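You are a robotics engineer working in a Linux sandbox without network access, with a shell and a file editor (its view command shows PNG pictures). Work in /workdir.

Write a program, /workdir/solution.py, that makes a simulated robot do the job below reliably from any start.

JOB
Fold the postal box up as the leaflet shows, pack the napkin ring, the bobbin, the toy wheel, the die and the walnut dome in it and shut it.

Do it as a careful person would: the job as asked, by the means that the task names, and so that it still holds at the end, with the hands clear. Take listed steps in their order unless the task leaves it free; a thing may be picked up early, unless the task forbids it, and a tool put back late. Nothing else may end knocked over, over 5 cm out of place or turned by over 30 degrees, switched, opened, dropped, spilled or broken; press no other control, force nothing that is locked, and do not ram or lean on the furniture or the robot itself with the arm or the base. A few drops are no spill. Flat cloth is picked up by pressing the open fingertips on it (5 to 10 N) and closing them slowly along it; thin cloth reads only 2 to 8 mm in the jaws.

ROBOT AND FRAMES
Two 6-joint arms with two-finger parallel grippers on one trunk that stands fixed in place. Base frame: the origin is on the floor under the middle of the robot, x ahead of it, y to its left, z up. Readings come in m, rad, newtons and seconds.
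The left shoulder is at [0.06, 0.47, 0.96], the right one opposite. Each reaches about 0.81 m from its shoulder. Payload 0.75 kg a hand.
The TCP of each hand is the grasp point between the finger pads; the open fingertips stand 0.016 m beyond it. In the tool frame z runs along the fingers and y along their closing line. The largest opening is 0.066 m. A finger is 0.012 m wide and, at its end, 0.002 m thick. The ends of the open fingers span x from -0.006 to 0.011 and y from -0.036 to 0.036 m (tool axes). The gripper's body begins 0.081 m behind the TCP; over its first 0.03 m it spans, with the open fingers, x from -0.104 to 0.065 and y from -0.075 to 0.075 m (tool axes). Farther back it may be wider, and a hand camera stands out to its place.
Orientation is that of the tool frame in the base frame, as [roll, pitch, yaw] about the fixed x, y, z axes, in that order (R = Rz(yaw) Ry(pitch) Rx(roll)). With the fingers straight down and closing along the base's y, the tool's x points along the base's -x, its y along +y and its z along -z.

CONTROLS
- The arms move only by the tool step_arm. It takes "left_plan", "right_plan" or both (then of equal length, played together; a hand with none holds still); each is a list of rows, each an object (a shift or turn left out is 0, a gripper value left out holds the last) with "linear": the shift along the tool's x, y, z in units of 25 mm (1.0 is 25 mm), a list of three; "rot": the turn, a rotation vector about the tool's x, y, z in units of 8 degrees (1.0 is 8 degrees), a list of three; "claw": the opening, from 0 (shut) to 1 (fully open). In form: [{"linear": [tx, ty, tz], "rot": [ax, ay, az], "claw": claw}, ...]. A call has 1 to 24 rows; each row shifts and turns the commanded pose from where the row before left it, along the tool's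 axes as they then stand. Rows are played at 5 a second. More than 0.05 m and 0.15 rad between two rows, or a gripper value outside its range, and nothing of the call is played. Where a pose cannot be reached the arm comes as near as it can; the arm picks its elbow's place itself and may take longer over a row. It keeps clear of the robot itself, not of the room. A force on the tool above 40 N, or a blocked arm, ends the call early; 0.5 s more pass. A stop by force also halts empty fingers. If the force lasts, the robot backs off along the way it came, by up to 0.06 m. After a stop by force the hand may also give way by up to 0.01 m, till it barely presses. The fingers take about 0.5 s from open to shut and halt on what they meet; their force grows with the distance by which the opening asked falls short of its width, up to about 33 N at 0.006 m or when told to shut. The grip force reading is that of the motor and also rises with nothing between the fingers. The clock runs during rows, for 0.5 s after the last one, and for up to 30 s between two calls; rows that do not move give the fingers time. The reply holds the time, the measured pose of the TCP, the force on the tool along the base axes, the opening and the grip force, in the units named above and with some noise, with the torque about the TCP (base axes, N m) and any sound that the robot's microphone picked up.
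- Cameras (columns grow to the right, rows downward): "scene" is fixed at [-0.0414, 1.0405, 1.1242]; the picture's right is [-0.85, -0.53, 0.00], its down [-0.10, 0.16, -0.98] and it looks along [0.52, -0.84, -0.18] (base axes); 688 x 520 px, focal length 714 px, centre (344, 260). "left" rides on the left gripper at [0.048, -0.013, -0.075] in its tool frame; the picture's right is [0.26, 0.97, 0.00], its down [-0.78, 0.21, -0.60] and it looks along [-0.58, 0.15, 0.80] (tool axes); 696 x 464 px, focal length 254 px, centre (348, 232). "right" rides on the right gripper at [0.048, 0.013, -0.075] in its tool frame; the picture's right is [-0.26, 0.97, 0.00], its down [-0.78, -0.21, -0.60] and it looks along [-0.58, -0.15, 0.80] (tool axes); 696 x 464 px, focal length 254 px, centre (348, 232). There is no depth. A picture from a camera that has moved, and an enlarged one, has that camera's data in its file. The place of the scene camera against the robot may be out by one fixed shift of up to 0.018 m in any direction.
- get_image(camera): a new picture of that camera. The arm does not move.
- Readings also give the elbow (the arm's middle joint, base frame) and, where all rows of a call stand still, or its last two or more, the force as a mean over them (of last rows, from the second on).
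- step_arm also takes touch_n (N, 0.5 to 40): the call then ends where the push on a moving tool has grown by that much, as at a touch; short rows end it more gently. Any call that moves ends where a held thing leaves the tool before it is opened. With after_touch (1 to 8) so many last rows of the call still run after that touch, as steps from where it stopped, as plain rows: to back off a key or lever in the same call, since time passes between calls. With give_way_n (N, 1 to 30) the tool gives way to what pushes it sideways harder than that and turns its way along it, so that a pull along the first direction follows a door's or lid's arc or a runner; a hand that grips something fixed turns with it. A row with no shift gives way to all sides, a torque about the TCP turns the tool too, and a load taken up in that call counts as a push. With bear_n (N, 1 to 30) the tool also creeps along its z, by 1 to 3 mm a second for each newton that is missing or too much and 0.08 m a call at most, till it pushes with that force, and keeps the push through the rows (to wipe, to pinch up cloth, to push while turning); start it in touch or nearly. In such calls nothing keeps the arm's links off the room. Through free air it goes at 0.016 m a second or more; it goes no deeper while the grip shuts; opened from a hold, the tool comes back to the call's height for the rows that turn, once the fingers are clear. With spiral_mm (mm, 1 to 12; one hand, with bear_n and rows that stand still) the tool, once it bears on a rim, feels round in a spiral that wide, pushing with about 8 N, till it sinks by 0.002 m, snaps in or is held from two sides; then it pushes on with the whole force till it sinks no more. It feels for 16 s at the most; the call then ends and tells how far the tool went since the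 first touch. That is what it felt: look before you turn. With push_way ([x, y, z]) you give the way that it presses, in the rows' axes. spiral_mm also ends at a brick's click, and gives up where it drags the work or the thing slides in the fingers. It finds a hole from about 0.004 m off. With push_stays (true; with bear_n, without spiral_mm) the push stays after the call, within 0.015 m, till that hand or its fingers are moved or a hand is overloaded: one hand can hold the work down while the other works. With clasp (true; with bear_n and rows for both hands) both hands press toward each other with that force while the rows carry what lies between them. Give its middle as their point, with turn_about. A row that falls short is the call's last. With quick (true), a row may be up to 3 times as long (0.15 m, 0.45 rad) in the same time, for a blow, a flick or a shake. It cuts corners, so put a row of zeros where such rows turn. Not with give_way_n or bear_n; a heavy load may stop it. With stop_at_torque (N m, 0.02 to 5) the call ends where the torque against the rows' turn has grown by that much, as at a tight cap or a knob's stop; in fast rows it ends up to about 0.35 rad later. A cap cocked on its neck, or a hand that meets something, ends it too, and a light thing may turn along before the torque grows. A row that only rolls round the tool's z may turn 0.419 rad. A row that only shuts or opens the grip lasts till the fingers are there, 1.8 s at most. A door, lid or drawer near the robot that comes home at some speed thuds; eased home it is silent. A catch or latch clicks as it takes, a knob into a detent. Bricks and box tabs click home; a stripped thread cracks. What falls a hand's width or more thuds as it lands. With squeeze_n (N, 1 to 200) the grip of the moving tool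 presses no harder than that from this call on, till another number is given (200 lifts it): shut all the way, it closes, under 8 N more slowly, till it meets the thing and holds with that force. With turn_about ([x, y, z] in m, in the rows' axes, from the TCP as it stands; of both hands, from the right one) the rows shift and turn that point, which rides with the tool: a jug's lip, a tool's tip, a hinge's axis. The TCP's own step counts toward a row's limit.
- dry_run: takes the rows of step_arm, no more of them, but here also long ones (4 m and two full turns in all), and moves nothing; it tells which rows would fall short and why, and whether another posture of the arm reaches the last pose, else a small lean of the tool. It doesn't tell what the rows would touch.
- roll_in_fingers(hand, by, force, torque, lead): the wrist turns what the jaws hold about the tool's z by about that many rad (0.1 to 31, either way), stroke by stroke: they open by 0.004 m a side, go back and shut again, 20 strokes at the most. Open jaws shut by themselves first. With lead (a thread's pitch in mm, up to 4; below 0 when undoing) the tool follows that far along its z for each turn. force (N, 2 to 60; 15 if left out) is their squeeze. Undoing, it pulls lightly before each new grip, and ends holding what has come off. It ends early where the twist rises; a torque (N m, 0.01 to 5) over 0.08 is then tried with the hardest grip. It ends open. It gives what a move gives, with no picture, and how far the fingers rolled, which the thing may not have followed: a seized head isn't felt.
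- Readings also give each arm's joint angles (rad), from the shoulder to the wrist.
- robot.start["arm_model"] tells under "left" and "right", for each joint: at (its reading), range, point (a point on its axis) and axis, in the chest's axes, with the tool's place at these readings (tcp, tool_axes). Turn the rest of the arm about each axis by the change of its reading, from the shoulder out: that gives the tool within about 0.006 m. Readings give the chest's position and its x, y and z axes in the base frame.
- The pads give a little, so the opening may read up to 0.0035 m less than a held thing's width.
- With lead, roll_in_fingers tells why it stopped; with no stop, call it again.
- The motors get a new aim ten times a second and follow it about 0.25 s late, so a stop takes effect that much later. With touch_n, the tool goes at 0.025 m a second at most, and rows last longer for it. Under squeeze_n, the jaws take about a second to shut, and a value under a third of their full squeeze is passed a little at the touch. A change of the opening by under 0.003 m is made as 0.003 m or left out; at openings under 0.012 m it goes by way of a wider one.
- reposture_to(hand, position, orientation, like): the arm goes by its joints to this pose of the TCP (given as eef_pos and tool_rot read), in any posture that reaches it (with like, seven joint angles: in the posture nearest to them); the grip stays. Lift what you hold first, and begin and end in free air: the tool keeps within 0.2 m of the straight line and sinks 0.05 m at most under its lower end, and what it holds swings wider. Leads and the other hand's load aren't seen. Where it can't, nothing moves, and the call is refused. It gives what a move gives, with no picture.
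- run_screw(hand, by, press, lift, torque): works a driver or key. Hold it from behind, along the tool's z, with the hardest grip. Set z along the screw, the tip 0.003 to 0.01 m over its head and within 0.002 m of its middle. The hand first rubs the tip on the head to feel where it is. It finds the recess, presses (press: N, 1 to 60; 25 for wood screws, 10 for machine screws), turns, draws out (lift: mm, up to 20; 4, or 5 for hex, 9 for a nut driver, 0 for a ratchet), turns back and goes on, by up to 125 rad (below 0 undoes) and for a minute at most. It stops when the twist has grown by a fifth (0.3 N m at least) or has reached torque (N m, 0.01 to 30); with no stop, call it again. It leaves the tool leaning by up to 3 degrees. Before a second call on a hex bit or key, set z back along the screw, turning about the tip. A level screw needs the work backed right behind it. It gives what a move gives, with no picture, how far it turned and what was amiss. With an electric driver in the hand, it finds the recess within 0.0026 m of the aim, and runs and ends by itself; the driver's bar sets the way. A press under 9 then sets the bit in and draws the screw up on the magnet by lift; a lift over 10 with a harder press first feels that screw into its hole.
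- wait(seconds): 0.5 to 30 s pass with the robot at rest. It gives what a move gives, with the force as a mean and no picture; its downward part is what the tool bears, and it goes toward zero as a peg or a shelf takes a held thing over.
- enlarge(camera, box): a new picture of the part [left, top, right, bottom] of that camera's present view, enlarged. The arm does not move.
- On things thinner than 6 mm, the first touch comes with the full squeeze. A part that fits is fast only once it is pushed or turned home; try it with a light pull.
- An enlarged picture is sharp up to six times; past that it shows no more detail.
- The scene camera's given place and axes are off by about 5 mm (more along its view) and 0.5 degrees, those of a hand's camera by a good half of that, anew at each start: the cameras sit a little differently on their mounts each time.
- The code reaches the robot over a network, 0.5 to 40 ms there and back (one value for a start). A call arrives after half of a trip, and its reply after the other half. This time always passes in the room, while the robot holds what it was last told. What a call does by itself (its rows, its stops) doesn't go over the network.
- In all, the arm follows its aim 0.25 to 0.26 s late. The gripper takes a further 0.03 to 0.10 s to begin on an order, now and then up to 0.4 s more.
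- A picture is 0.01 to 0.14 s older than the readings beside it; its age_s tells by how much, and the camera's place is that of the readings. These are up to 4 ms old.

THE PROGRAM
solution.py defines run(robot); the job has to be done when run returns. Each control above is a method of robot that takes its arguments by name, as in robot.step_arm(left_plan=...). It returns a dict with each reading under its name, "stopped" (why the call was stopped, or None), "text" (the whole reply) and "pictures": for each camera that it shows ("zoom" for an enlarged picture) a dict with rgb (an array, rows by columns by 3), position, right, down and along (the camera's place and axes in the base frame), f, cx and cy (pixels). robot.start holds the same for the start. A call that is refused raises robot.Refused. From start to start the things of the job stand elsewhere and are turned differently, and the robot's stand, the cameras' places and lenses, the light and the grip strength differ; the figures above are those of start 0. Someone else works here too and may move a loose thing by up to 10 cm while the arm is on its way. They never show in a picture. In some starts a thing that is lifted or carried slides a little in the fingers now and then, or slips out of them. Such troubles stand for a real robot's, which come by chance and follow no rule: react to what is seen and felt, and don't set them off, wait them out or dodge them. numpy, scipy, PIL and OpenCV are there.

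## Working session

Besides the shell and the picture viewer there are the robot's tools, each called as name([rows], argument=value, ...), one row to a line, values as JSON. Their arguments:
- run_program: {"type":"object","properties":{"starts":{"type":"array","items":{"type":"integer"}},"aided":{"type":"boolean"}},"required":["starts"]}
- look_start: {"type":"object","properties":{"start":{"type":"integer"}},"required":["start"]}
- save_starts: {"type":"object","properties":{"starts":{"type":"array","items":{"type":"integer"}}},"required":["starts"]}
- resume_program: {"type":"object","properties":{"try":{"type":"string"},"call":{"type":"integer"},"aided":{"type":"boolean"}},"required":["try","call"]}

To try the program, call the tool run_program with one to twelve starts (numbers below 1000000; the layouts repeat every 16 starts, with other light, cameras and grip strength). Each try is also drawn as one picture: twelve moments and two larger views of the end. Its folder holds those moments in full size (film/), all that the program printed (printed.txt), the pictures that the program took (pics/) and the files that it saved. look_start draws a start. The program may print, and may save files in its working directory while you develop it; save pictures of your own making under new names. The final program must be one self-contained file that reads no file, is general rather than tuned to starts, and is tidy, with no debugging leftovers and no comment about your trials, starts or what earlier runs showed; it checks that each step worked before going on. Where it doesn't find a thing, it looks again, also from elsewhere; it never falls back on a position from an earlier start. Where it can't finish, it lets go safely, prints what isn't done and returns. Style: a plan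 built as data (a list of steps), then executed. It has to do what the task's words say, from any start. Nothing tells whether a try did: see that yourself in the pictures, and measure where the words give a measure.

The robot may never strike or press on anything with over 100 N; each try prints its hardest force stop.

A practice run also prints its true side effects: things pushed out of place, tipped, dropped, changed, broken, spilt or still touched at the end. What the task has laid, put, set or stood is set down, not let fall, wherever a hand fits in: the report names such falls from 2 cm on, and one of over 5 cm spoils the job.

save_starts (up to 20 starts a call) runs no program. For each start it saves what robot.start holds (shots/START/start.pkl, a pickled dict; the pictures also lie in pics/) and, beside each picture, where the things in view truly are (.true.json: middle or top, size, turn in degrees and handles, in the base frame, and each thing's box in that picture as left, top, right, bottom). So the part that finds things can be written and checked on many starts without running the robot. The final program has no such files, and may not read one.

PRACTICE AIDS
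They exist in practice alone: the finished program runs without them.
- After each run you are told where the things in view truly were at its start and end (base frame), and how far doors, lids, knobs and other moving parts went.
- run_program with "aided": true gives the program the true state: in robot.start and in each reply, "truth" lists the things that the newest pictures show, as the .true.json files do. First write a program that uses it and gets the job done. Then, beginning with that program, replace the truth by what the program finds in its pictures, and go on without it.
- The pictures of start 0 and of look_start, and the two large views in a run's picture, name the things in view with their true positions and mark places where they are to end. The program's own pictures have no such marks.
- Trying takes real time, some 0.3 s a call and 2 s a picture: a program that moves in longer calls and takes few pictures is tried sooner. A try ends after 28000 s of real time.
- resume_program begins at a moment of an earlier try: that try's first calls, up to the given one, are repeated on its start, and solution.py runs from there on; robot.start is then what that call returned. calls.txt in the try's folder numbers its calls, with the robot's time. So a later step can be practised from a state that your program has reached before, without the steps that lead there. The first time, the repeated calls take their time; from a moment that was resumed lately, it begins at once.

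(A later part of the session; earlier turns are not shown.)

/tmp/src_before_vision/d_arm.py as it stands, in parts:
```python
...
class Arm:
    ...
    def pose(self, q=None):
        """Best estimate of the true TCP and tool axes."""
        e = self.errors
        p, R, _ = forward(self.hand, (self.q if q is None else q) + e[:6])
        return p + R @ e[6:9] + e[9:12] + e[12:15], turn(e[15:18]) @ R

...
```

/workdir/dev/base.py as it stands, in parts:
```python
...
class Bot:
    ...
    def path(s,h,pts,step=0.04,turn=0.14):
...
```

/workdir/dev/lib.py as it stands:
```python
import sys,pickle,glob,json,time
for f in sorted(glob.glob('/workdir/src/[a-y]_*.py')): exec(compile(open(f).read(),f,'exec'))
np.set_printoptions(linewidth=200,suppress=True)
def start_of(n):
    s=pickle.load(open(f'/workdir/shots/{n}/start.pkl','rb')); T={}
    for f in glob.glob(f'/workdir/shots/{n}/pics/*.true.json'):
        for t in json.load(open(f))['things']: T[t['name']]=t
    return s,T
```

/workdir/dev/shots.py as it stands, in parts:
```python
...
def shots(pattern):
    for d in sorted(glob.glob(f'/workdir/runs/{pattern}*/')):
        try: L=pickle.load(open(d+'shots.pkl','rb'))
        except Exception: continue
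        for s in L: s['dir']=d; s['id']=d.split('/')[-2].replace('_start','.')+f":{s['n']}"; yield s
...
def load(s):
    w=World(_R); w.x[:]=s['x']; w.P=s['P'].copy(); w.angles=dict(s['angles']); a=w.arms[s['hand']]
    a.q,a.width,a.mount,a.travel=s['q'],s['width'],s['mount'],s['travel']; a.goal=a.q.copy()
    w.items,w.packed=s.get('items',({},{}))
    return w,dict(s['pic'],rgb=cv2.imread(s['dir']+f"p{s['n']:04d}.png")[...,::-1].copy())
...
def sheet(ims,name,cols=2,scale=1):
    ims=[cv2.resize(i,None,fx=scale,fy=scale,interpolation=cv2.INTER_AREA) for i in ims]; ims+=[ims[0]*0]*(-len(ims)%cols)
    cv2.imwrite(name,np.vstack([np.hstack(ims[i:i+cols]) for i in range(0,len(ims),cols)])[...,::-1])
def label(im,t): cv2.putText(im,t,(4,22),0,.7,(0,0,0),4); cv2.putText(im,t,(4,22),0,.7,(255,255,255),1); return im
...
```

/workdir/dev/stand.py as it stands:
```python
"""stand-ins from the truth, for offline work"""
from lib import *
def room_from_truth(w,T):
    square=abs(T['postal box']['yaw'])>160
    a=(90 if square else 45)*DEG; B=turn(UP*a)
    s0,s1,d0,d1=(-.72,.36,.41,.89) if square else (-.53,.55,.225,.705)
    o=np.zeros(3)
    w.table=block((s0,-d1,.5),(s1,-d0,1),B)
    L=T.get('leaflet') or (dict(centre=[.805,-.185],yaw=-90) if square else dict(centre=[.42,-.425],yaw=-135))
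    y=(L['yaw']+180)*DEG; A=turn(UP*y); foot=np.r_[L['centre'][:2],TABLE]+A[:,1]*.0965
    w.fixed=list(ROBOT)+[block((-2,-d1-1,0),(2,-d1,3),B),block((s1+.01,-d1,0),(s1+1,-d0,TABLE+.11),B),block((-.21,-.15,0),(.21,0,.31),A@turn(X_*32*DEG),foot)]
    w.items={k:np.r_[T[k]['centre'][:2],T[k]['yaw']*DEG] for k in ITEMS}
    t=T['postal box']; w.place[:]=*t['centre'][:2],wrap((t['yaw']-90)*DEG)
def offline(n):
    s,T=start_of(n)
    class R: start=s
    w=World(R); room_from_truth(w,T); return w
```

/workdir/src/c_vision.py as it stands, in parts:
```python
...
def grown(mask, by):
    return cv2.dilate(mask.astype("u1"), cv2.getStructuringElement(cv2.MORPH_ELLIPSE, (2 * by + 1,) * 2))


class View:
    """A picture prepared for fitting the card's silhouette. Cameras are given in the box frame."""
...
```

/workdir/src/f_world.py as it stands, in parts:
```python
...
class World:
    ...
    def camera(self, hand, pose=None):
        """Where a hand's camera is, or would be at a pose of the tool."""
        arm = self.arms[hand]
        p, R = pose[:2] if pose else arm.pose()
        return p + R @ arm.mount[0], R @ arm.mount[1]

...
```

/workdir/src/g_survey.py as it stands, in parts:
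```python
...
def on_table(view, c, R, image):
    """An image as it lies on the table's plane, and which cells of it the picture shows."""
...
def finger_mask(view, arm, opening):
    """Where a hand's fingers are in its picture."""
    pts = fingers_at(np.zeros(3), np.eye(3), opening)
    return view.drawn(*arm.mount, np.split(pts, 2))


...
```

run_program(starts=[0,1,2,3,4,5,6,7], aided=true)

```text
start 0: the program ran to its end; ended at 37 s after 16 calls; force stops 0; side effects: none; picture: runs/087_start0/film.png
truly, at the start (base frame, m): postal box middle [0.539, -0.195, 0.741], turned 179.0 degrees; napkin ring middle [0.47, 0.077, 0.754], turned -84.0 degrees; postal box inside top [0.539, -0.196, 0.743], turned 179.0 degrees; bobbin middle [0.589, 0.221, 0.756], turned -76.0 degrees; toy wheel middle [0.591, 0.071, 0.75], turned -118.0 degrees; die middle [0.695, 0.192, 0.755], turned -42.0 degrees; walnut dome middle [0.663, 0.124, 0.754], turned -111.0 degrees; postal box right front ear middle [0.438, -0.083, 0.741], turned to -0.0 degrees (shut 90.0, open 0.0); cross divider middle [0.328, 0.602, 0.771], turned -90.0 degrees; cross divider middle [0.28, 0.602, 0.771], turned -90.0 degrees; postal box right side middle [0.436, -0.193, 0.741], turned to 0.0 degrees (shut 90.0, open 0.0); cross divider middle [0.376, 0.602, 0.771], turned -90.0 degrees; small slotted board middle [0.328, 0.603, 0.749], turned -90.0 degrees; postal box front wall middle [0.541, -0.086, 0.741], turned to -0.0 degrees (shut 90.0, open 0.0); postal box wall top middle [0.541, -0.061, 0.741], turned to 0.0 degrees (shut 90.0, open 0.0); postal box inner wall middle [0.541, -0.037, 0.741], turned to 0.0 degrees (shut 90.0, open 0.0)
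truly, at the end (base frame, m): postal box middle [0.539, -0.195, 0.741], turned 179.0 degrees; napkin ring middle [0.47, 0.077, 0.754], turned -84.0 degrees; postal box inside top [0.539, -0.196, 0.743], turned 179.0 degrees; bobbin middle [0.589, 0.221, 0.756], turned -76.0 degrees; toy wheel middle [0.591, 0.071, 0.75], turned -118.0 degrees; die middle [0.695, 0.192, 0.755], turned -42.0 degrees; walnut dome middle [0.663, 0.124, 0.754], turned -111.0 degrees; postal box inner wall middle [0.541, -0.037, 0.741], turned to 0.0 degrees (shut 90.0, open 0.0); postal box right front ear middle [0.438, -0.083, 0.741], turned to -0.0 degrees (shut 90.0, open 0.0); postal box wall top middle [0.541, -0.061, 0.741], turned to 0.0 degrees (shut 90.0, open 0.0); postal box front wall middle [0.541, -0.086, 0.741], turned to -0.0 degrees (shut 90.0, open 0.0); postal box right side middle [0.436, -0.193, 0.741], turned to 0.0 degrees (shut 90.0, open 0.0); postal box left front ear middle [0.644, -0.086, 0.741], turned to -0.0 degrees (shut 90.0, open 0.0); postal box left side middle [0.642, -0.196, 0.741], turned to 0.0 degrees (shut 90.0, open 0.0); postal box right lid wing middle [0.442, -0.407, 0.741], turned to 0.0 degrees (shut 90.0, open 0.0); postal box right back ear middle [0.434, -0.3, 0.741], turned to 0.0 degrees (shut 90.0, open 0.0)
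truly, parts that move: postal box right front ear turns from 90 (shut) to 0 (open) degrees: -0 at the start, -0 to -0 on the way, -0 at the end; postal box right side turns from 90 (shut) to 0 (open) degrees: 0 at the start, 0 to 0 on the way, 0 at the end; postal box front wall turns from 90 (shut) to 0 (open) degrees: -0 at the start, -0 to -0 on the way, -0 at the end; postal box wall top turns from 90 (shut) to 0 (open) degrees: 0 at the start, 0 to 0 on the way, 0 at the end; postal box inner wall turns from 90 (shut) to 0 (open) degrees: 0 at the start, 0 to 0 on the way, 0 at the end; postal box right back ear turns from 90 (shut) to 0 (open) degrees: 0 at the start, 0 to 0 on the way, 0 at the end; postal box right lid wing turns from 90 (shut) to 0 (open) degrees: 0 at the start, 0 to 0 on the way, 0 at the end; postal box lid flap turns from 90 (shut) to 0 (open) degrees: 0 at the start, 0 to 0 on the way, 0 at the end

start 1: the program ran to its end; ended at 29 s after 14 calls; force stops 0; side effects: none; picture: runs/087_start1/film.png
truly, at the start (base frame, m): postal box middle [0.262, -0.194, 0.741], turned 120.0 degrees; napkin ring middle [0.415, 0.015, 0.754], turned -128.0 degrees; postal box inside top [0.26, -0.195, 0.743], turned 120.0 degrees; bobbin middle [0.496, 0.049, 0.756], turned -125.0 degrees; toy wheel middle [0.463, -0.054, 0.75], turned -127.0 degrees; die middle [0.575, -0.016, 0.755], turned -102.0 degrees; walnut dome middle [0.571, -0.095, 0.754], turned -138.0 degrees; postal box front wall middle [0.356, -0.141, 0.741], turned to -0.0 degrees (shut 90.0, open 0.0); postal box left front ear middle [0.408, -0.229, 0.741], turned to -0.0 degrees (shut 90.0, open 0.0); postal box wall top middle [0.377, -0.129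, 0.741], turned to -0.0 degrees (shut 90.0, open 0.0); postal box inner wall middle [0.399, -0.116, 0.741], turned to 0.0 degrees (shut 90.0, open 0.0); leaflet middle [0.423, -0.413, 0.873], turned -132.0 degrees; postal box left side middle [0.313, -0.284, 0.741], turned to 0.0 degrees (shut 90.0, open 0.0); postal box right front ear middle [0.306, -0.05, 0.741], turned to -0.0 degrees (shut 90.0, open 0.0); postal box right side middle [0.21, -0.105, 0.741], turned to 0.0 degrees (shut 90.0, open 0.0); postal box left back ear middle [0.219, -0.337, 0.741], turned to 0.0 degrees (shut 90.0, open 0.0)
truly, at the end (base frame, m): postal box middle [0.262, -0.194, 0.741], turned 120.0 degrees; napkin ring middle [0.415, 0.015, 0.754], turned -128.0 degrees; postal box inside top [0.26, -0.195, 0.743], turned 120.0 degrees; bobbin middle [0.496, 0.049, 0.756], turned -125.0 degrees; toy wheel middle [0.463, -0.054, 0.75], turned -127.0 degrees; die middle [0.575, -0.016, 0.755], turned -102.0 degrees; walnut dome middle [0.571, -0.095, 0.754], turned -138.0 degrees; postal box right front ear middle [0.306, -0.05, 0.741], turned to -0.0 degrees (shut 90.0, open 0.0); postal box right side middle [0.21, -0.105, 0.741], turned to 0.0 degrees (shut 90.0, open 0.0); leaflet middle [0.423, -0.413, 0.873], turned -132.0 degrees; postal box front wall middle [0.356, -0.141, 0.741], turned to -0.0 degrees (shut 90.0, open 0.0); postal box wall top middle [0.377, -0.129, 0.741], turned to -0.0 degrees (shut 90.0, open 0.0); postal box inner wall middle [0.399, -0.116, 0.741], turned to 0.0 degrees (shut 90.0, open 0.0); postal box left front ear middle [0.408, -0.229, 0.741], turned to -0.0 degrees (shut 90.0, open 0.0); postal box back wall middle [0.167, -0.248, 0.741],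 turned to -0.0 degrees (shut 90.0, open 0.0); postal box left side middle [0.313, -0.284, 0.741], turned to 0.0 degrees (shut 90.0, open 0.0)
truly, parts that move: postal box front wall turns from 90 (shut) to 0 (open) degrees: -0 at the start, -0 to -0 on the way, -0 at the end; postal box left front ear turns from 90 (shut) to 0 (open) degrees: -0 at the start, -0 to -0 on the way, -0 at the end; postal box wall top turns from 90 (shut) to 0 (open) degrees: -0 at the start, -0 to -0 on the way, -0 at the end; postal box inner wall turns from 90 (shut) to 0 (open) degrees: 0 at the start, 0 to 0 on the way, 0 at the end; postal box left side turns from 90 (shut) to 0 (open) degrees: 0 at the start, 0 to 0 on the way, 0 at the end; postal box right front ear turns from 90 (shut) to 0 (open) degrees: -0 at the start, -0 to -0 on the way, -0 at the end; postal box right side turns from 90 (shut) to 0 (open) degrees: 0 at the start, 0 to 0 on the way, 0 at the end; postal box left back ear turns from 90 (shut) to 0 (open) degrees: 0 at the start, 0 to 0 on the way, 0 at the end

start 2: the program ran to its end; ended at 33 s after 15 calls; force stops 0; side effects: none; picture: runs/087_start2/film.png
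truly, at the start (base frame, m): postal box middle [0.293, -0.206, 0.741], turned 138.0 degrees; napkin ring middle [0.449, 0.036, 0.754], turned -128.0 degrees; postal box inside top [0.292, -0.207, 0.743], turned 138.0 degrees; bobbin middle [0.49, 0.09, 0.756], turned -117.0 degrees; toy wheel middle [0.46, -0.045, 0.75], turned -143.0 degrees; die middle [0.545, -0.037, 0.755], turned -132.0 degrees; walnut dome middle [0.59, -0.097, 0.754], turned -157.0 degrees; leaflet middle [0.411, -0.426, 0.873], turned -135.0 degrees; postal box left side middle [0.369, -0.275, 0.741], turned to 0.0 degrees (shut 90.0, open 0.0); postal box left front ear middle [0.444, -0.194, 0.741], turned to -0.0 degrees (shut 90.0, open 0.0); postal box right front ear middle [0.292, -0.055, 0.741], turned to -0.0 degrees (shut 90.0, open 0.0); postal box left back ear middle [0.296, -0.355, 0.741], turned to 0.0 degrees (shut 90.0, open 0.0); postal box inner wall middle [0.4, -0.089, 0.741], turned to 0.0 degrees (shut 90.0, open 0.0); postal box wall top middle [0.383, -0.107, 0.741], turned to 0.0 degrees (shut 90.0, open 0.0); postal box front wall middle [0.366, -0.126, 0.741], turned to -0.0 degrees (shut 90.0, open 0.0); postal box back wall middle [0.22, -0.286, 0.741], turned to -0.0 degrees (shut 90.0, open 0.0)
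truly, at the end (base frame, m): postal box middle [0.293, -0.206, 0.741], turned 138.0 degrees; napkin ring middle [0.449, 0.036, 0.754], turned -128.0 degrees; postal box inside top [0.292, -0.207, 0.743], turned 138.0 degrees; bobbin middle [0.49, 0.09, 0.756], turned -117.0 degrees; toy wheel middle [0.46, -0.045, 0.75], turned -143.0 degrees; die middle [0.545, -0.037, 0.755], turned -132.0 degrees; walnut dome middle [0.59, -0.097, 0.754], turned -157.0 degrees; leaflet middle [0.411, -0.426, 0.873], turned -135.0 degrees; postal box right front ear middle [0.292, -0.055, 0.741], turned to -0.0 degrees (shut 90.0, open 0.0); postal box right side middle [0.217, -0.136, 0.741], turned to 0.0 degrees (shut 90.0, open 0.0); postal box front wall middle [0.366, -0.126, 0.741], turned to -0.0 degrees (shut 90.0, open 0.0); postal box wall top middle [0.383, -0.107, 0.741], turned to 0.0 degrees (shut 90.0, open 0.0); postal box inner wall middle [0.4, -0.089, 0.741], turned to 0.0 degrees (shut 90.0, open 0.0); postal box left lid wing middle [0.218, -0.427, 0.741], turned to 0.0 degrees (shut 90.0, open 0.0); postal box right back ear middle [0.145, -0.216, 0.741], turned to 0.0 degrees (shut 90.0, open 0.0); postal box left back ear middle [0.296, -0.355, 0.741], turned to 0.0 degrees (shut 90.0, open 0.0)
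truly, parts that move: postal box left side turns from 90 (shut) to 0 (open) degrees: 0 at the start, 0 to 0 on the way, 0 at the end; postal box left front ear turns from 90 (shut) to 0 (open) degrees: -0 at the start, -0 to -0 on the way, -0 at the end; postal box right front ear turns from 90 (shut) to 0 (open) degrees: -0 at the start, -0 to -0 on the way, -0 at the end; postal box left back ear turns from 90 (shut) to 0 (open) degrees: 0 at the start, 0 to 0 on the way, 0 at the end; postal box inner wall turns from 90 (shut) to 0 (open) degrees: 0 at the start, 0 to 0 on the way, 0 at the end; postal box wall top turns from 90 (shut) to 0 (open) degrees: 0 at the start, 0 to 0 on the way, 0 at the end; postal box front wall turns from 90 (shut) to 0 (open) degrees: -0 at the start, -0 to -0 on the way, -0 at the end; postal box back wall turns from 90 (shut) to 0 (open) degrees: -0 at the start, -0 to -0 on the way, -0 at the end

start 3: the program ran to its end; ended at 32 s after 15 calls; force stops 0; side effects: none; picture: runs/087_start3/film.png
truly, at the start (base frame, m): postal box middle [0.255, -0.203, 0.741], turned 140.0 degrees; napkin ring middle [0.468, 0.046, 0.754], turned -119.0 degrees; postal box inside top [0.254, -0.204, 0.743], turned 140.0 degrees; bobbin middle [0.523, 0.001, 0.756], turned -124.0 degrees; toy wheel middle [0.474, -0.061, 0.75], turned -117.0 degrees; die middle [0.605, -0.07, 0.755], turned -96.0 degrees; walnut dome middle [0.562, -0.12, 0.754], turned -128.0 degrees; leaflet middle [0.421, -0.423, 0.873], turned -136.0 degrees; postal box left side middle [0.334, -0.269, 0.741], turned to 0.0 degrees (shut 90.0, open 0.0); postal box left back ear middle [0.265, -0.352, 0.741], turned to 0.0 degrees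 (shut 90.0, open 0.0); postal box left front ear middle [0.405, -0.184, 0.741], turned to -0.0 degrees (shut 90.0, open 0.0); postal box right front ear middle [0.247, -0.052, 0.741], turned to -0.0 degrees (shut 90.0, open 0.0); postal box inner wall middle [0.356, -0.082, 0.741], turned to 0.0 degrees (shut 90.0, open 0.0); postal box wall top middle [0.34, -0.101, 0.741], turned to 0.0 degrees (shut 90.0, open 0.0); postal box back wall middle [0.185, -0.286, 0.741], turned to -0.0 degrees (shut 90.0, open 0.0); postal box left lid wing middle [0.189, -0.427, 0.741], turned to 0.0 degrees (shut 90.0, open 0.0)
truly, at the end (base frame, m): postal box middle [0.255, -0.203, 0.741], turned 140.0 degrees; napkin ring middle [0.468, 0.046, 0.754], turned -119.0 degrees; postal box inside top [0.254, -0.204, 0.743], turned 140.0 degrees; bobbin middle [0.523, 0.001, 0.756], turned -124.0 degrees; toy wheel middle [0.474, -0.061, 0.75], turned -117.0 degrees; die middle [0.605, -0.07, 0.755], turned -96.0 degrees; walnut dome middle [0.562, -0.12, 0.754], turned -128.0 degrees; postal box right front ear middle [0.247, -0.052, 0.741], turned to -0.0 degrees (shut 90.0, open 0.0); leaflet middle [0.421, -0.423, 0.873], turned -136.0 degrees; postal box right side middle [0.176, -0.137, 0.741], turned to 0.0 degrees (shut 90.0, open 0.0); postal box front wall middle [0.324, -0.12, 0.741], turned to -0.0 degrees (shut 90.0, open 0.0); postal box wall top middle [0.34, -0.101, 0.741], turned to 0.0 degrees (shut 90.0, open 0.0); postal box inner wall middle [0.356, -0.082, 0.741], turned to 0.0 degrees (shut 90.0, open 0.0); postal box left lid wing middle [0.189, -0.427, 0.741], turned to 0.0 degrees (shut 90.0, open 0.0); postal box left back ear middle [0.265, -0.352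, 0.741], turned to 0.0 degrees (shut 90.0, open 0.0); postal box back wall middle [0.185, -0.286, 0.741], turned to -0.0 degrees (shut 90.0, open 0.0)
truly, parts that move: postal box left side turns from 90 (shut) to 0 (open) degrees: 0 at the start, 0 to 0 on the way, 0 at the end; postal box left back ear turns from 90 (shut) to 0 (open) degrees: 0 at the start, 0 to 0 on the way, 0 at the end; postal box left front ear turns from 90 (shut) to 0 (open) degrees: -0 at the start, -0 to -0 on the way, -0 at the end; postal box right front ear turns from 90 (shut) to 0 (open) degrees: -0 at the start, -0 to -0 on the way, -0 at the end; postal box inner wall turns from 90 (shut) to 0 (open) degrees: 0 at the start, 0 to 0 on the way, 0 at the end; postal box wall top turns from 90 (shut) to 0 (open) degrees: 0 at the start, 0 to 0 on the way, 0 at the end; postal box back wall turns from 90 (shut) to 0 (open) degrees: -0 at the start, -0 to -0 on the way, -0 at the end; postal box left lid wing turns from 90 (shut) to 0 (open) degrees: 0 at the start, 0 to 0 on the way, 0 at the end

start 4: the program ran to its end; ended at 30 s after 15 calls; force stops 0; side effects: none; picture: runs/087_start4/film.png
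truly, at the start (base frame, m): postal box middle [0.295, -0.21, 0.741], turned 130.0 degrees; napkin ring middle [0.428, 0.033, 0.754], turned -147.0 degrees; postal box inside top [0.294, -0.211, 0.743], turned 130.0 degrees; bobbin middle [0.492, 0.074, 0.756], turned -161.0 degrees; toy wheel middle [0.491, -0.021, 0.75], turned -155.0 degrees; die middle [0.563, -0.118, 0.755], turned -114.0 degrees; walnut dome middle [0.592, -0.06, 0.754], turned -144.0 degrees; leaflet middle [0.407, -0.428, 0.873], turned -133.0 degrees; postal box left side middle [0.361, -0.289, 0.741], turned to 0.0 degrees (shut 90.0, open 0.0); postal box left front ear middle [0.446, -0.218, 0.741], turned to -0.0 degrees (shut 90.0, open 0.0); postal box left back ear middle [0.279, -0.358, 0.742], turned to 0.0 degrees (shut 90.0, open 0.0); postal box right front ear middle [0.313, -0.06, 0.741], turned to -0.0 degrees (shut 90.0, open 0.0); postal box front wall middle [0.378, -0.14, 0.741], turned to 0.0 degrees (shut 90.0, open 0.0); postal box wall top middle [0.397, -0.124, 0.741], turned to 0.0 degrees (shut 90.0, open 0.0); postal box inner wall middle [0.416, -0.109, 0.741], turned to 0.0 degrees (shut 90.0, open 0.0); postal box back wall middle [0.212, -0.28, 0.741], turned to -0.0 degrees (shut 90.0, open 0.0)
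truly, at the end (base frame, m): postal box middle [0.295, -0.21, 0.741], turned 130.0 degrees; napkin ring middle [0.428, 0.033, 0.754], turned -147.0 degrees; postal box inside top [0.294, -0.211, 0.743], turned 130.0 degrees; bobbin middle [0.492, 0.074, 0.756], turned -161.0 degrees; toy wheel middle [0.491, -0.021, 0.75], turned -155.0 degrees; die middle [0.563, -0.118, 0.755], turned -114.0 degrees; walnut dome middle [0.592, -0.06, 0.754], turned -144.0 degrees; leaflet middle [0.407, -0.428, 0.873], turned -133.0 degrees; postal box right front ear middle [0.313, -0.06, 0.741], turned to -0.0 degrees (shut 90.0, open 0.0); postal box right side middle [0.228, -0.131, 0.741], turned to -0.0 degrees (shut 90.0, open 0.0); postal box front wall middle [0.378, -0.14, 0.741], turned to 0.0 degrees (shut 90.0, open 0.0); postal box wall top middle [0.397, -0.124, 0.741], turned to 0.0 degrees (shut 90.0, open 0.0); postal box inner wall middle [0.416, -0.109, 0.741], turned to 0.0 degrees (shut 90.0, open 0.0); postal box right back ear middle [0.146, -0.201, 0.742], turned to 0.0 degrees (shut 90.0, open 0.0); postal box back wall middle [0.212, -0.28, 0.741], turned to -0.0 degrees (shut 90.0, open 0.0); postal box left lid wing middle [0.191, -0.419, 0.741], turned to 0.0 degrees (shut 90.0, open 0.0)
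truly, parts that move: postal box left side turns from 90 (shut) to 0 (open) degrees: 0 at the start, 0 to 0 on the way, 0 at the end; postal box left front ear turns from 90 (shut) to 0 (open) degrees: -0 at the start, -0 to -0 on the way, -0 at the end; postal box left back ear turns from 90 (shut) to 0 (open) degrees: 0 at the start, 0 to 0 on the way, 0 at the end; postal box right front ear turns from 90 (shut) to 0 (open) degrees: -0 at the start, -0 to -0 on the way, -0 at the end; postal box front wall turns from 90 (shut) to 0 (open) degrees: 0 at the start, 0 to 0 on the way, 0 at the end; postal box wall top turns from 90 (shut) to 0 (open) degrees: 0 at the start, 0 to 0 on the way, 0 at the end; postal box inner wall turns from 90 (shut) to 0 (open) degrees: 0 at the start, 0 to 0 on the way, 0 at the end; postal box back wall turns from 90 (shut) to 0 (open) degrees: -0 at the start, -0 to -0 on the way, -0 at the end

start 5: the program ran to its end; ended at 30 s after 13 calls; force stops 0; side effects: none; picture: runs/087_start5/film.png
truly, at the start (base frame, m): postal box middle [0.314, -0.273, 0.741], turned 130.0 degrees; napkin ring middle [0.455, 0.01, 0.754], turned -165.0 degrees; postal box inside top [0.312, -0.274, 0.743], turned 130.0 degrees; bobbin middle [0.572, -0.046, 0.756], turned -160.0 degrees; toy wheel middle [0.501, -0.078, 0.75], turned -154.0 degrees; die middle [0.609, -0.084, 0.755], turned -137.0 degrees; walnut dome middle [0.552, -0.155, 0.754], turned -124.0 degrees; leaflet middle [0.445, -0.469, 0.873], turned -135.0 degrees; postal box left front ear middle [0.464, -0.281, 0.741], turned to -0.0 degrees (shut 90.0, open 0.0); postal box left side middle [0.38, -0.352, 0.741], turned to 0.0 degrees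 (shut 90.0, open 0.0); postal box front wall middle [0.397, -0.203, 0.741], turned to -0.0 degrees (shut 90.0, open 0.0); postal box wall top middle [0.416, -0.187, 0.741], turned to 0.0 degrees (shut 90.0, open 0.0); postal box inner wall middle [0.435, -0.172, 0.741], turned to 0.0 degrees (shut 90.0, open 0.0); postal box left back ear middle [0.297, -0.421, 0.741], turned to 0.0 degrees (shut 90.0, open 0.0); postal box right front ear middle [0.332, -0.123, 0.741], turned to -0.0 degrees (shut 90.0, open 0.0); postal box back wall middle [0.23, -0.342, 0.741], turned to -0.0 degrees (shut 90.0, open 0.0)
truly, at the end (base frame, m): postal box middle [0.314, -0.273, 0.741], turned 130.0 degrees; napkin ring middle [0.455, 0.01, 0.754], turned -165.0 degrees; postal box inside top [0.312, -0.274, 0.743], turned 130.0 degrees; bobbin middle [0.572, -0.046, 0.756], turned -160.0 degrees; toy wheel middle [0.501, -0.078, 0.75], turned -154.0 degrees; die middle [0.609, -0.084, 0.755], turned -137.0 degrees; walnut dome middle [0.552, -0.155, 0.754], turned -124.0 degrees; leaflet middle [0.445, -0.469, 0.873], turned -135.0 degrees; postal box left back ear middle [0.297, -0.421, 0.741], turned to 0.0 degrees (shut 90.0, open 0.0); postal box left lid wing middle [0.209, -0.482, 0.741], turned to 0.0 degrees (shut 90.0, open 0.0); postal box back wall middle [0.23, -0.342, 0.741], turned to -0.0 degrees (shut 90.0, open 0.0); postal box lid middle [0.151, -0.408, 0.741], turned to 0.0 degrees (shut 90.0, open 0.0); postal box left side middle [0.38, -0.352, 0.741], turned to 0.0 degrees (shut 90.0, open 0.0); postal box right back ear middle [0.165, -0.263, 0.741], turned to 0.0 degrees (shut 90.0, open 0.0); postal box left front ear middle [0.464, -0.281, 0.741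], turned to -0.0 degrees (shut 90.0, open 0.0)
truly, parts that move: postal box left front ear turns from 90 (shut) to 0 (open) degrees: -0 at the start, -0 to -0 on the way, -0 at the end; postal box left side turns from 90 (shut) to 0 (open) degrees: 0 at the start, 0 to 0 on the way, 0 at the end; postal box front wall turns from 90 (shut) to 0 (open) degrees: -0 at the start, -0 to -0 on the way, -0 at the end; postal box wall top turns from 90 (shut) to 0 (open) degrees: 0 at the start, 0 to 0 on the way, 0 at the end; postal box inner wall turns from 90 (shut) to 0 (open) degrees: 0 at the start, 0 to 0 on the way, 0 at the end; postal box left back ear turns from 90 (shut) to 0 (open) degrees: 0 at the start, 0 to 0 on the way, 0 at the end; postal box right front ear turns from 90 (shut) to 0 (open) degrees: -0 at the start, -0 to -0 on the way, -0 at the end; postal box back wall turns from 90 (shut) to 0 (open) degrees: -0 at the start, -0 to -0 on the way, -0 at the end

start 6: the program ran to its end; ended at 0 s after 0 calls; force stops 0; side effects: none; picture: runs/087_start6/film.png
truly, at the start (base frame, m): postal box middle [0.271, -0.194, 0.741], turned 127.0 degrees; napkin ring middle [0.447, -0.059, 0.754], turned -137.0 degrees; postal box inside top [0.27, -0.195, 0.743], turned 127.0 degrees; bobbin middle [0.453, 0.067, 0.756], turned -118.0 degrees; toy wheel middle [0.491, -0.11, 0.75], turned -134.0 degrees; die middle [0.597, -0.049, 0.755], turned -134.0 degrees; walnut dome middle [0.56, -0.086, 0.754], turned -141.0 degrees; leaflet middle [0.42, -0.425, 0.873], turned -135.0 degrees; postal box right front ear middle [0.298, -0.045, 0.741], turned to -0.0 degrees (shut 90.0, open 0.0); postal box left side middle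 [0.332, -0.277, 0.741], turned to 0.0 degrees (shut 90.0, open 0.0); postal box left front ear middle [0.421, -0.211, 0.741], turned to -0.0 degrees (shut 90.0, open 0.0); postal box inner wall middle [0.398, -0.1, 0.741], turned to 0.0 degrees (shut 90.0, open 0.0); postal box wall top middle [0.378, -0.114, 0.741], turned to -0.0 degrees (shut 90.0, open 0.0); postal box front wall middle [0.358, -0.129, 0.741], turned to -0.0 degrees (shut 90.0, open 0.0); postal box left back ear middle [0.246, -0.34, 0.741], turned to 0.0 degrees (shut 90.0, open 0.0); postal box back wall middle [0.184, -0.258, 0.741], turned to -0.0 degrees (shut 90.0, open 0.0)
truly, at the end (base frame, m): postal box middle [0.271, -0.194, 0.741], turned 127.0 degrees; napkin ring middle [0.447, -0.059, 0.754], turned -137.0 degrees; postal box inside top [0.27, -0.195, 0.743], turned 127.0 degrees; bobbin middle [0.453, 0.067, 0.756], turned -118.0 degrees; toy wheel middle [0.491, -0.11, 0.75], turned -134.0 degrees; die middle [0.597, -0.049, 0.755], turned -134.0 degrees; walnut dome middle [0.56, -0.086, 0.754], turned -141.0 degrees; leaflet middle [0.42, -0.425, 0.873], turned -135.0 degrees; postal box right front ear middle [0.298, -0.045, 0.741], turned to -0.0 degrees (shut 90.0, open 0.0); postal box left side middle [0.332, -0.277, 0.741], turned to 0.0 degrees (shut 90.0, open 0.0); postal box left front ear middle [0.421, -0.211, 0.741], turned to -0.0 degrees (shut 90.0, open 0.0); postal box inner wall middle [0.398, -0.1, 0.741], turned to 0.0 degrees (shut 90.0, open 0.0); postal box wall top middle [0.378, -0.114, 0.741], turned to -0.0 degrees (shut 90.0, open 0.0); postal box front wall middle [0.358, -0.129, 0.741], turned to -0.0 degrees (shut 90.0, open 0.0); postal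 box left back ear middle [0.246, -0.34, 0.741], turned to 0.0 degrees (shut 90.0, open 0.0); postal box back wall middle [0.184, -0.258, 0.741], turned to -0.0 degrees (shut 90.0, open 0.0)
truly, parts that move: postal box right front ear turns from 90 (shut) to 0 (open) degrees: -0 at the start, -0 to -0 on the way, -0 at the end; postal box left side turns from 90 (shut) to 0 (open) degrees: 0 at the start, 0 to 0 on the way, 0 at the end; postal box left front ear turns from 90 (shut) to 0 (open) degrees: -0 at the start, -0 to -0 on the way, -0 at the end; postal box inner wall turns from 90 (shut) to 0 (open) degrees: 0 at the start, 0 to 0 on the way, 0 at the end; postal box wall top turns from 90 (shut) to 0 (open) degrees: -0 at the start, -0 to -0 on the way, -0 at the end; postal box front wall turns from 90 (shut) to 0 (open) degrees: -0 at the start, -0 to -0 on the way, -0 at the end; postal box left back ear turns from 90 (shut) to 0 (open) degrees: 0 at the start, 0 to 0 on the way, 0 at the end; postal box back wall turns from 90 (shut) to 0 (open) degrees: -0 at the start, -0 to -0 on the way, -0 at the end

start 7: the program ran to its end; ended at 34 s after 16 calls; force stops 0; side effects: none; picture: runs/087_start7/film.png
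truly, at the start (base frame, m): postal box middle [0.28, -0.165, 0.741], turned 139.0 degrees; napkin ring middle [0.421, 0.006, 0.754], turned -135.0 degrees; postal box inside top [0.279, -0.166, 0.743], turned 139.0 degrees; bobbin middle [0.448, 0.064, 0.756], turned -142.0 degrees; toy wheel middle [0.487, -0.058, 0.75], turned -165.0 degrees; die middle [0.577, 0.027, 0.755], turned -85.0 degrees; walnut dome middle [0.567, -0.173, 0.754], turned -126.0 degrees; postal box right front ear middle [0.274, -0.014, 0.741], turned to -0.0 degrees (shut 90.0, open 0.0); postal box inner wall middle [0.383, -0.045, 0.741], turned to 0.0 degrees (shut 90.0, open 0.0); postal box wall top middle [0.367, -0.064, 0.741], turned to 0.0 degrees (shut 90.0, open 0.0); leaflet middle [0.421, -0.421, 0.873], turned -134.0 degrees; postal box front wall middle [0.35, -0.083, 0.741], turned to -0.0 degrees (shut 90.0, open 0.0); postal box left side middle [0.358, -0.232, 0.741], turned to 0.0 degrees (shut 90.0, open 0.0); postal box left back ear middle [0.288, -0.314, 0.741], turned to 0.0 degrees (shut 90.0, open 0.0); postal box right side middle [0.202, -0.098, 0.741], turned to 0.0 degrees (shut 90.0, open 0.0); postal box left front ear middle [0.43, -0.148, 0.741], turned to -0.0 degrees (shut 90.0, open 0.0)
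truly, at the end (base frame, m): postal box middle [0.28, -0.165, 0.741], turned 139.0 degrees; napkin ring middle [0.421, 0.006, 0.754], turned -135.0 degrees; postal box inside top [0.279, -0.166, 0.743], turned 139.0 degrees; bobbin middle [0.448, 0.064, 0.756], turned -142.0 degrees; toy wheel middle [0.487, -0.058, 0.75], turned -165.0 degrees; die middle [0.577, 0.027, 0.755], turned -85.0 degrees; walnut dome middle [0.567, -0.173, 0.754], turned -126.0 degrees; leaflet middle [0.421, -0.421, 0.873], turned -134.0 degrees; postal box right front ear middle [0.274, -0.014, 0.741], turned to -0.0 degrees (shut 90.0, open 0.0); postal box right side middle [0.202, -0.098, 0.741], turned to 0.0 degrees (shut 90.0, open 0.0); postal box front wall middle [0.35, -0.083, 0.741], turned to -0.0 degrees (shut 90.0, open 0.0); postal box wall top middle [0.367, -0.064, 0.741], turned to 0.0 degrees (shut 90.0, open 0.0); postal box inner wall middle [0.383, -0.045, 0.741], turned to 0.0 degrees (shut 90.0, open 0.0); postal box left lid wing middle [0.211, -0.388, 0.741], turned to 0.0 degrees (shut 90.0, open 0.0); postal box back wall middle [0.209, -0.247, 0.741], turned to -0.0 degrees (shut 90.0, open 0.0); postal box left front ear middle [0.43, -0.148, 0.741], turned to -0.0 degrees (shut 90.0, open 0.0)
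truly, parts that move: postal box right front ear turns from 90 (shut) to 0 (open) degrees: -0 at the start, -0 to -0 on the way, -0 at the end; postal box inner wall turns from 90 (shut) to 0 (open) degrees: 0 at the start, 0 to 0 on the way, 0 at the end; postal box wall top turns from 90 (shut) to 0 (open) degrees: 0 at the start, 0 to 0 on the way, 0 at the end; postal box front wall turns from 90 (shut) to 0 (open) degrees: -0 at the start, -0 to -0 on the way, -0 at the end; postal box left side turns from 90 (shut) to 0 (open) degrees: 0 at the start, 0 to 0 on the way, 0 at the end; postal box left back ear turns from 90 (shut) to 0 (open) degrees: 0 at the start, 0 to 0 on the way, 0 at the end; postal box right side turns from 90 (shut) to 0 (open) degrees: 0 at the start, 0 to 0 on the way, 0 at the end; postal box left front ear turns from 90 (shut) to 0 (open) degrees: -0 at the start, -0 to -0 on the way, -0 at the end
```

```bash
cd /workdir && for i in 0 1 2 3 4 5 6 7; do echo == $i; cut -c1-170 runs/087_start$i/out.txt | grep -v "   T "; done
```

```text
== 0
  8 look r n 206 good 0.99 dx [ -4.6 -14.3  -1. ] err [-4.4 -1.1] -2.2 
  10 look r n 293 good 1.00 dx [-0.2  0.6  0. ] err [-3.6 -0.1] -1.8 
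  16 look l n 302 good 0.98 dx [ 1.7 -6.3  0.5] err [-2.3  1. ] -0.5 
MARK 16 37s 15s  [0] views 3
== 1
  8 look r n 103 good 0.96 dx [-2.8  4.  -0.2] err [ 9.5 -8.3] -4.5 
  10 look r n 145 good 0.99 dx [  4.8 -14.    2.7] err [-1.2  0.5] -2.7 
  14 look l n 187 good 1.00 dx [-2.1  0.2 -9.2] err [-0.   2.2] -2.0 
MARK 14 29s 13s  [0] views 3
== 2
  8 look r n 119 good 1.00 dx [ 1.4 -0.9  1.9] err [-8.3  8.3] -3.6 
  10 look r n 198 good 0.99 dx [-3.4 10.  -1.9] err [-0.5  1. ] -2.1 
  15 look l n 201 good 1.00 dx [-10.6  -0.5   7.5] err [2.5 3.4] -2.5 
MARK 15 33s 15s  [0] views 3
== 3
  7 look r n 179 good 1.00 dx [-29.    2.3  -5.8] err [-0.1 -1.5] 0.2 
  10 look r n 64 good 0.98 dx [-0.6 -2.6 -0.3] err [-0.9 -0.8] 0.7 
  15 look l n 191 good 0.98 dx [-5.   2.9  5.2] err [2.3 0.3] 0.8 
MARK 15 32s 14s  [0] views 3
== 4
  8 look r n 164 good 0.99 dx [31.5 18.3  0.3] err [-2.6  7. ] -1.2 
  10 look r n 230 good 0.98 dx [-0.4  0.6 -0.6] err [-2.   7.6] -1.2 
  15 look l n 181 good 1.00 dx [-6.1  6.2 -3.9] err [1.1 6.6] -1.6 
MARK 15 30s 14s  [0] views 3
== 5
  9 look r n 175 good 0.99 dx [-29.9  -8.5  -0.4] err [-3.   2.5] -2.1 
  11 look r n 207 good 0.99 dx [-5.   5.2 -2. ] err [ 4.3 -0.1] -1.1 
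MARK 13 30s 13s  [0] views 2
== 6
Traceback (most recent call last):
  File "solution.py", line 6, in run
    views=first_looks(w)
  File "/workdir/src/g_survey.py", line 87, in first_looks
    arm.move([raised(arm.pose(), max(1.08 - arm.pose()[0][2], 0.02))], step=25 * MM, free=True)
    ~~~~~~~~^^^^^^^^^^^^^^^^^^^^^^^^^^^^^^^^^^^^^^^^^^^^^^^^^^^^^^^^^^^^^^^^^^^^^^^^^^^^^^^^^^^
  File "/workdir/src/d_arm.py", line 186, in move
    start, path = self.q, self.line(poses, opening, step, spin)
                          ~~~~~~~~~^^^^^^^^^^^^^^^^^^^^^^^^^^^^
  File "/workdir/src/d_arm.py", line 170, in line
    raise Failed(f"out of the {self.hand} arm's reach")
lib.Failed: out of the left arm's reach
== 7
  9 look r n 102 good 1.00 dx [-18.9  -8.4  -7.3] err [0.4 1.8] -2.1 
  11 look r n 128 good 0.97 dx [-0.1 -8.6  0.4] err [-7.1  2.1] 0.1 
  16 look l n 205 good 1.00 dx [-4.   7.1  0.8] err [-3.7  1. ] -0.2 
MARK 16 34s 15s  [0] views 3
```

```bash
cd /workdir && cat > /tmp/a.py <<'E'
import sys; sys.path.insert(0,'/workdir/dev')
from shots import *
ims=[label(load(s)[1]['rgb'],s['id']) for s in shots('087')]
sheet(ims[:12],'/tmp/a.png',3,.8); sheet(ims[12:],'/tmp/b.png',3,.8)
for n in range(16):
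    s,T=start_of(n); print(n,s['left_eef_pos'],s['right_eef_pos'])
E
python /tmp/a.py
```

```text
0 [0.3084, 0.7365, 1.0587] [0.3431, -0.0882, 1.0255]
1 [0.3627, 0.6718, 1.0364] [0.3712, -0.1929, 1.0275]
2 [0.3379, 0.1059, 0.9828] [0.4463, -0.3094, 0.9985]
3 [0.3425, 0.089, 1.0383] [0.4116, -0.3455, 1.0127]
4 [0.3388, 0.1033, 1.0431] [0.4058, -0.291, 1.0495]
5 [0.347, 0.0667, 0.9671] [0.4389, -0.3241, 0.9694]
6 [0.3512, 0.0441, 0.9703] [0.3592, -0.2585, 0.997]
7 [0.3487, 0.0593, 0.9665] [0.3694, -0.2765, 1.0357]
8 [0.3476, 0.067, 1.0049] [0.4272, -0.3152, 0.979]
9 [0.3482, 0.0607, 0.9758] [0.3945, -0.2899, 1.0144]
10 [0.286, 0.0476, 1.0499] [0.4281, -0.3505, 1.0054]
11 [0.2837, 0.0612, 1.0485] [0.3134, -0.1645, 1.0453]
12 [0.2868, 0.0462, 1.0722] [0.3862, -0.3283, 1.0352]
13 [0.2892, 0.0198, 1.0419] [0.3645, -0.31, 1.0537]
14 [0.3604, 0.2126, 1.0451] [0.3824, -0.168, 0.9842]
15 [0.3461, 0.0771, 1.0245] [0.3862, -0.268, 0.973]
```

View /tmp/a.png

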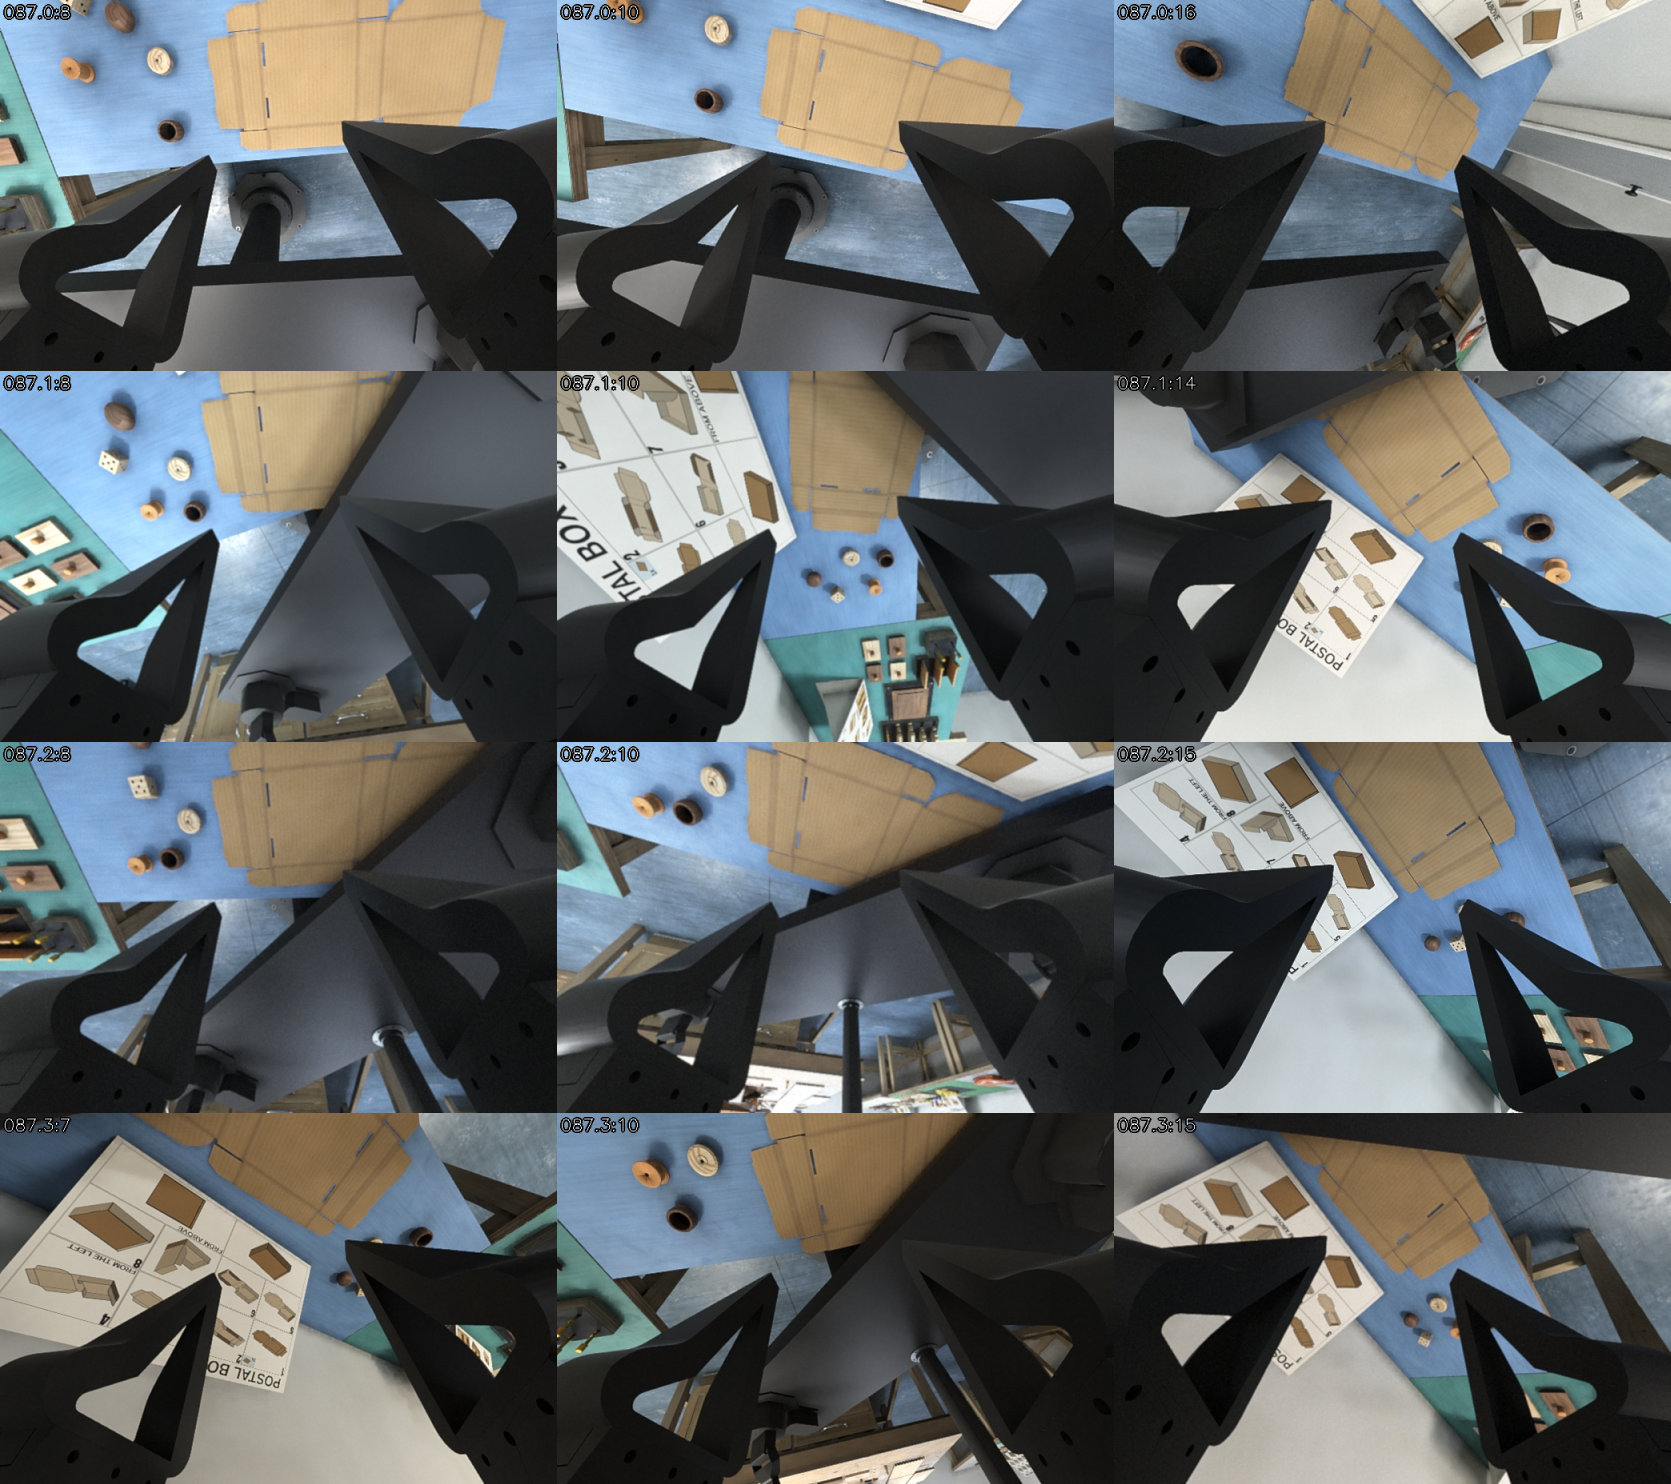

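```bash
cd /workdir && cat > dev/views.py <<'E'
"""the first looks of a run, offline"""
from shots import *
def first(run):
    d=glob.glob(f'/workdir/runs/{run}/')[0]; L=pickle.load(open(d+'shots.pkl','rb')); V=pickle.load(open(d+'views.pkl','rb'))
    w=load(L[-1])[0]
    st,arms,last,true,k=pickle.load(open(sorted(glob.glob(d+'mark*.pkl'),key=lambda f:int(f.split('mark')[-1][:-4]))[0],'rb'))
    w.x[:]=st.pop('x'); w.__dict__.update(st); pics=pickle.load(open(d+'pics.pkl','rb'))
    for h,a in w.arms.items(): a.__dict__.update(arms[h]); a.view=View(pics[h]); a.view.hidden=grown(finger_mask(a.view,a,OPEN),12)
    return w,[(h,q,View(p)) for h,q,p in V],true
E
cat > /tmp/a.py <<'E'
import sys; sys.path.insert(0,'/workdir/dev')
from views import *
ims=[]
for n in (0,1,2,4):
    w,V,T=first(f'087_start{n}')
    for h,q,v in V:
        c,R=w.camera(h,w.arms[h].pose(q))
        rgb=cv2.GaussianBlur(v.pic['rgb'].astype('f4'),(0,0),1.5)
        im,ok=on_table(v,c,R,rgb); wa=on_table(v,c,R,v.warmth)[0]
        g=np.log((im[...,1]+4)**2/(im[...,0]+4)/(im[...,2]+4))
        ims.append(np.vstack([(im*ok[...,None]),np.dstack([np.clip(128-wa*250,0,255)*ok]*3)]).astype('u1')[:,40:340])
sheet(ims,'/tmp/a.png',6,1)
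E
python /tmp/a.py
```

```text
Traceback (most recent call last):
  File "/tmp/a.py", line 5, in <module>
    w,V,T=first(f'087_start{n}')
          ~~~~~^^^^^^^^^^^^^^^^^
  File "/workdir/dev/views.py", line 5, in first
    w=load(L[-1])[0]
      ~~~~^^^^^^^
  File "/workdir/dev/shots.py", line 17, in load
    return w,dict(s['pic'],rgb=cv2.imread(s['dir']+f"p{s['n']:04d}.png")[...,::-1].copy())
                                          ~^^^^^^^
KeyError: 'dir'
```

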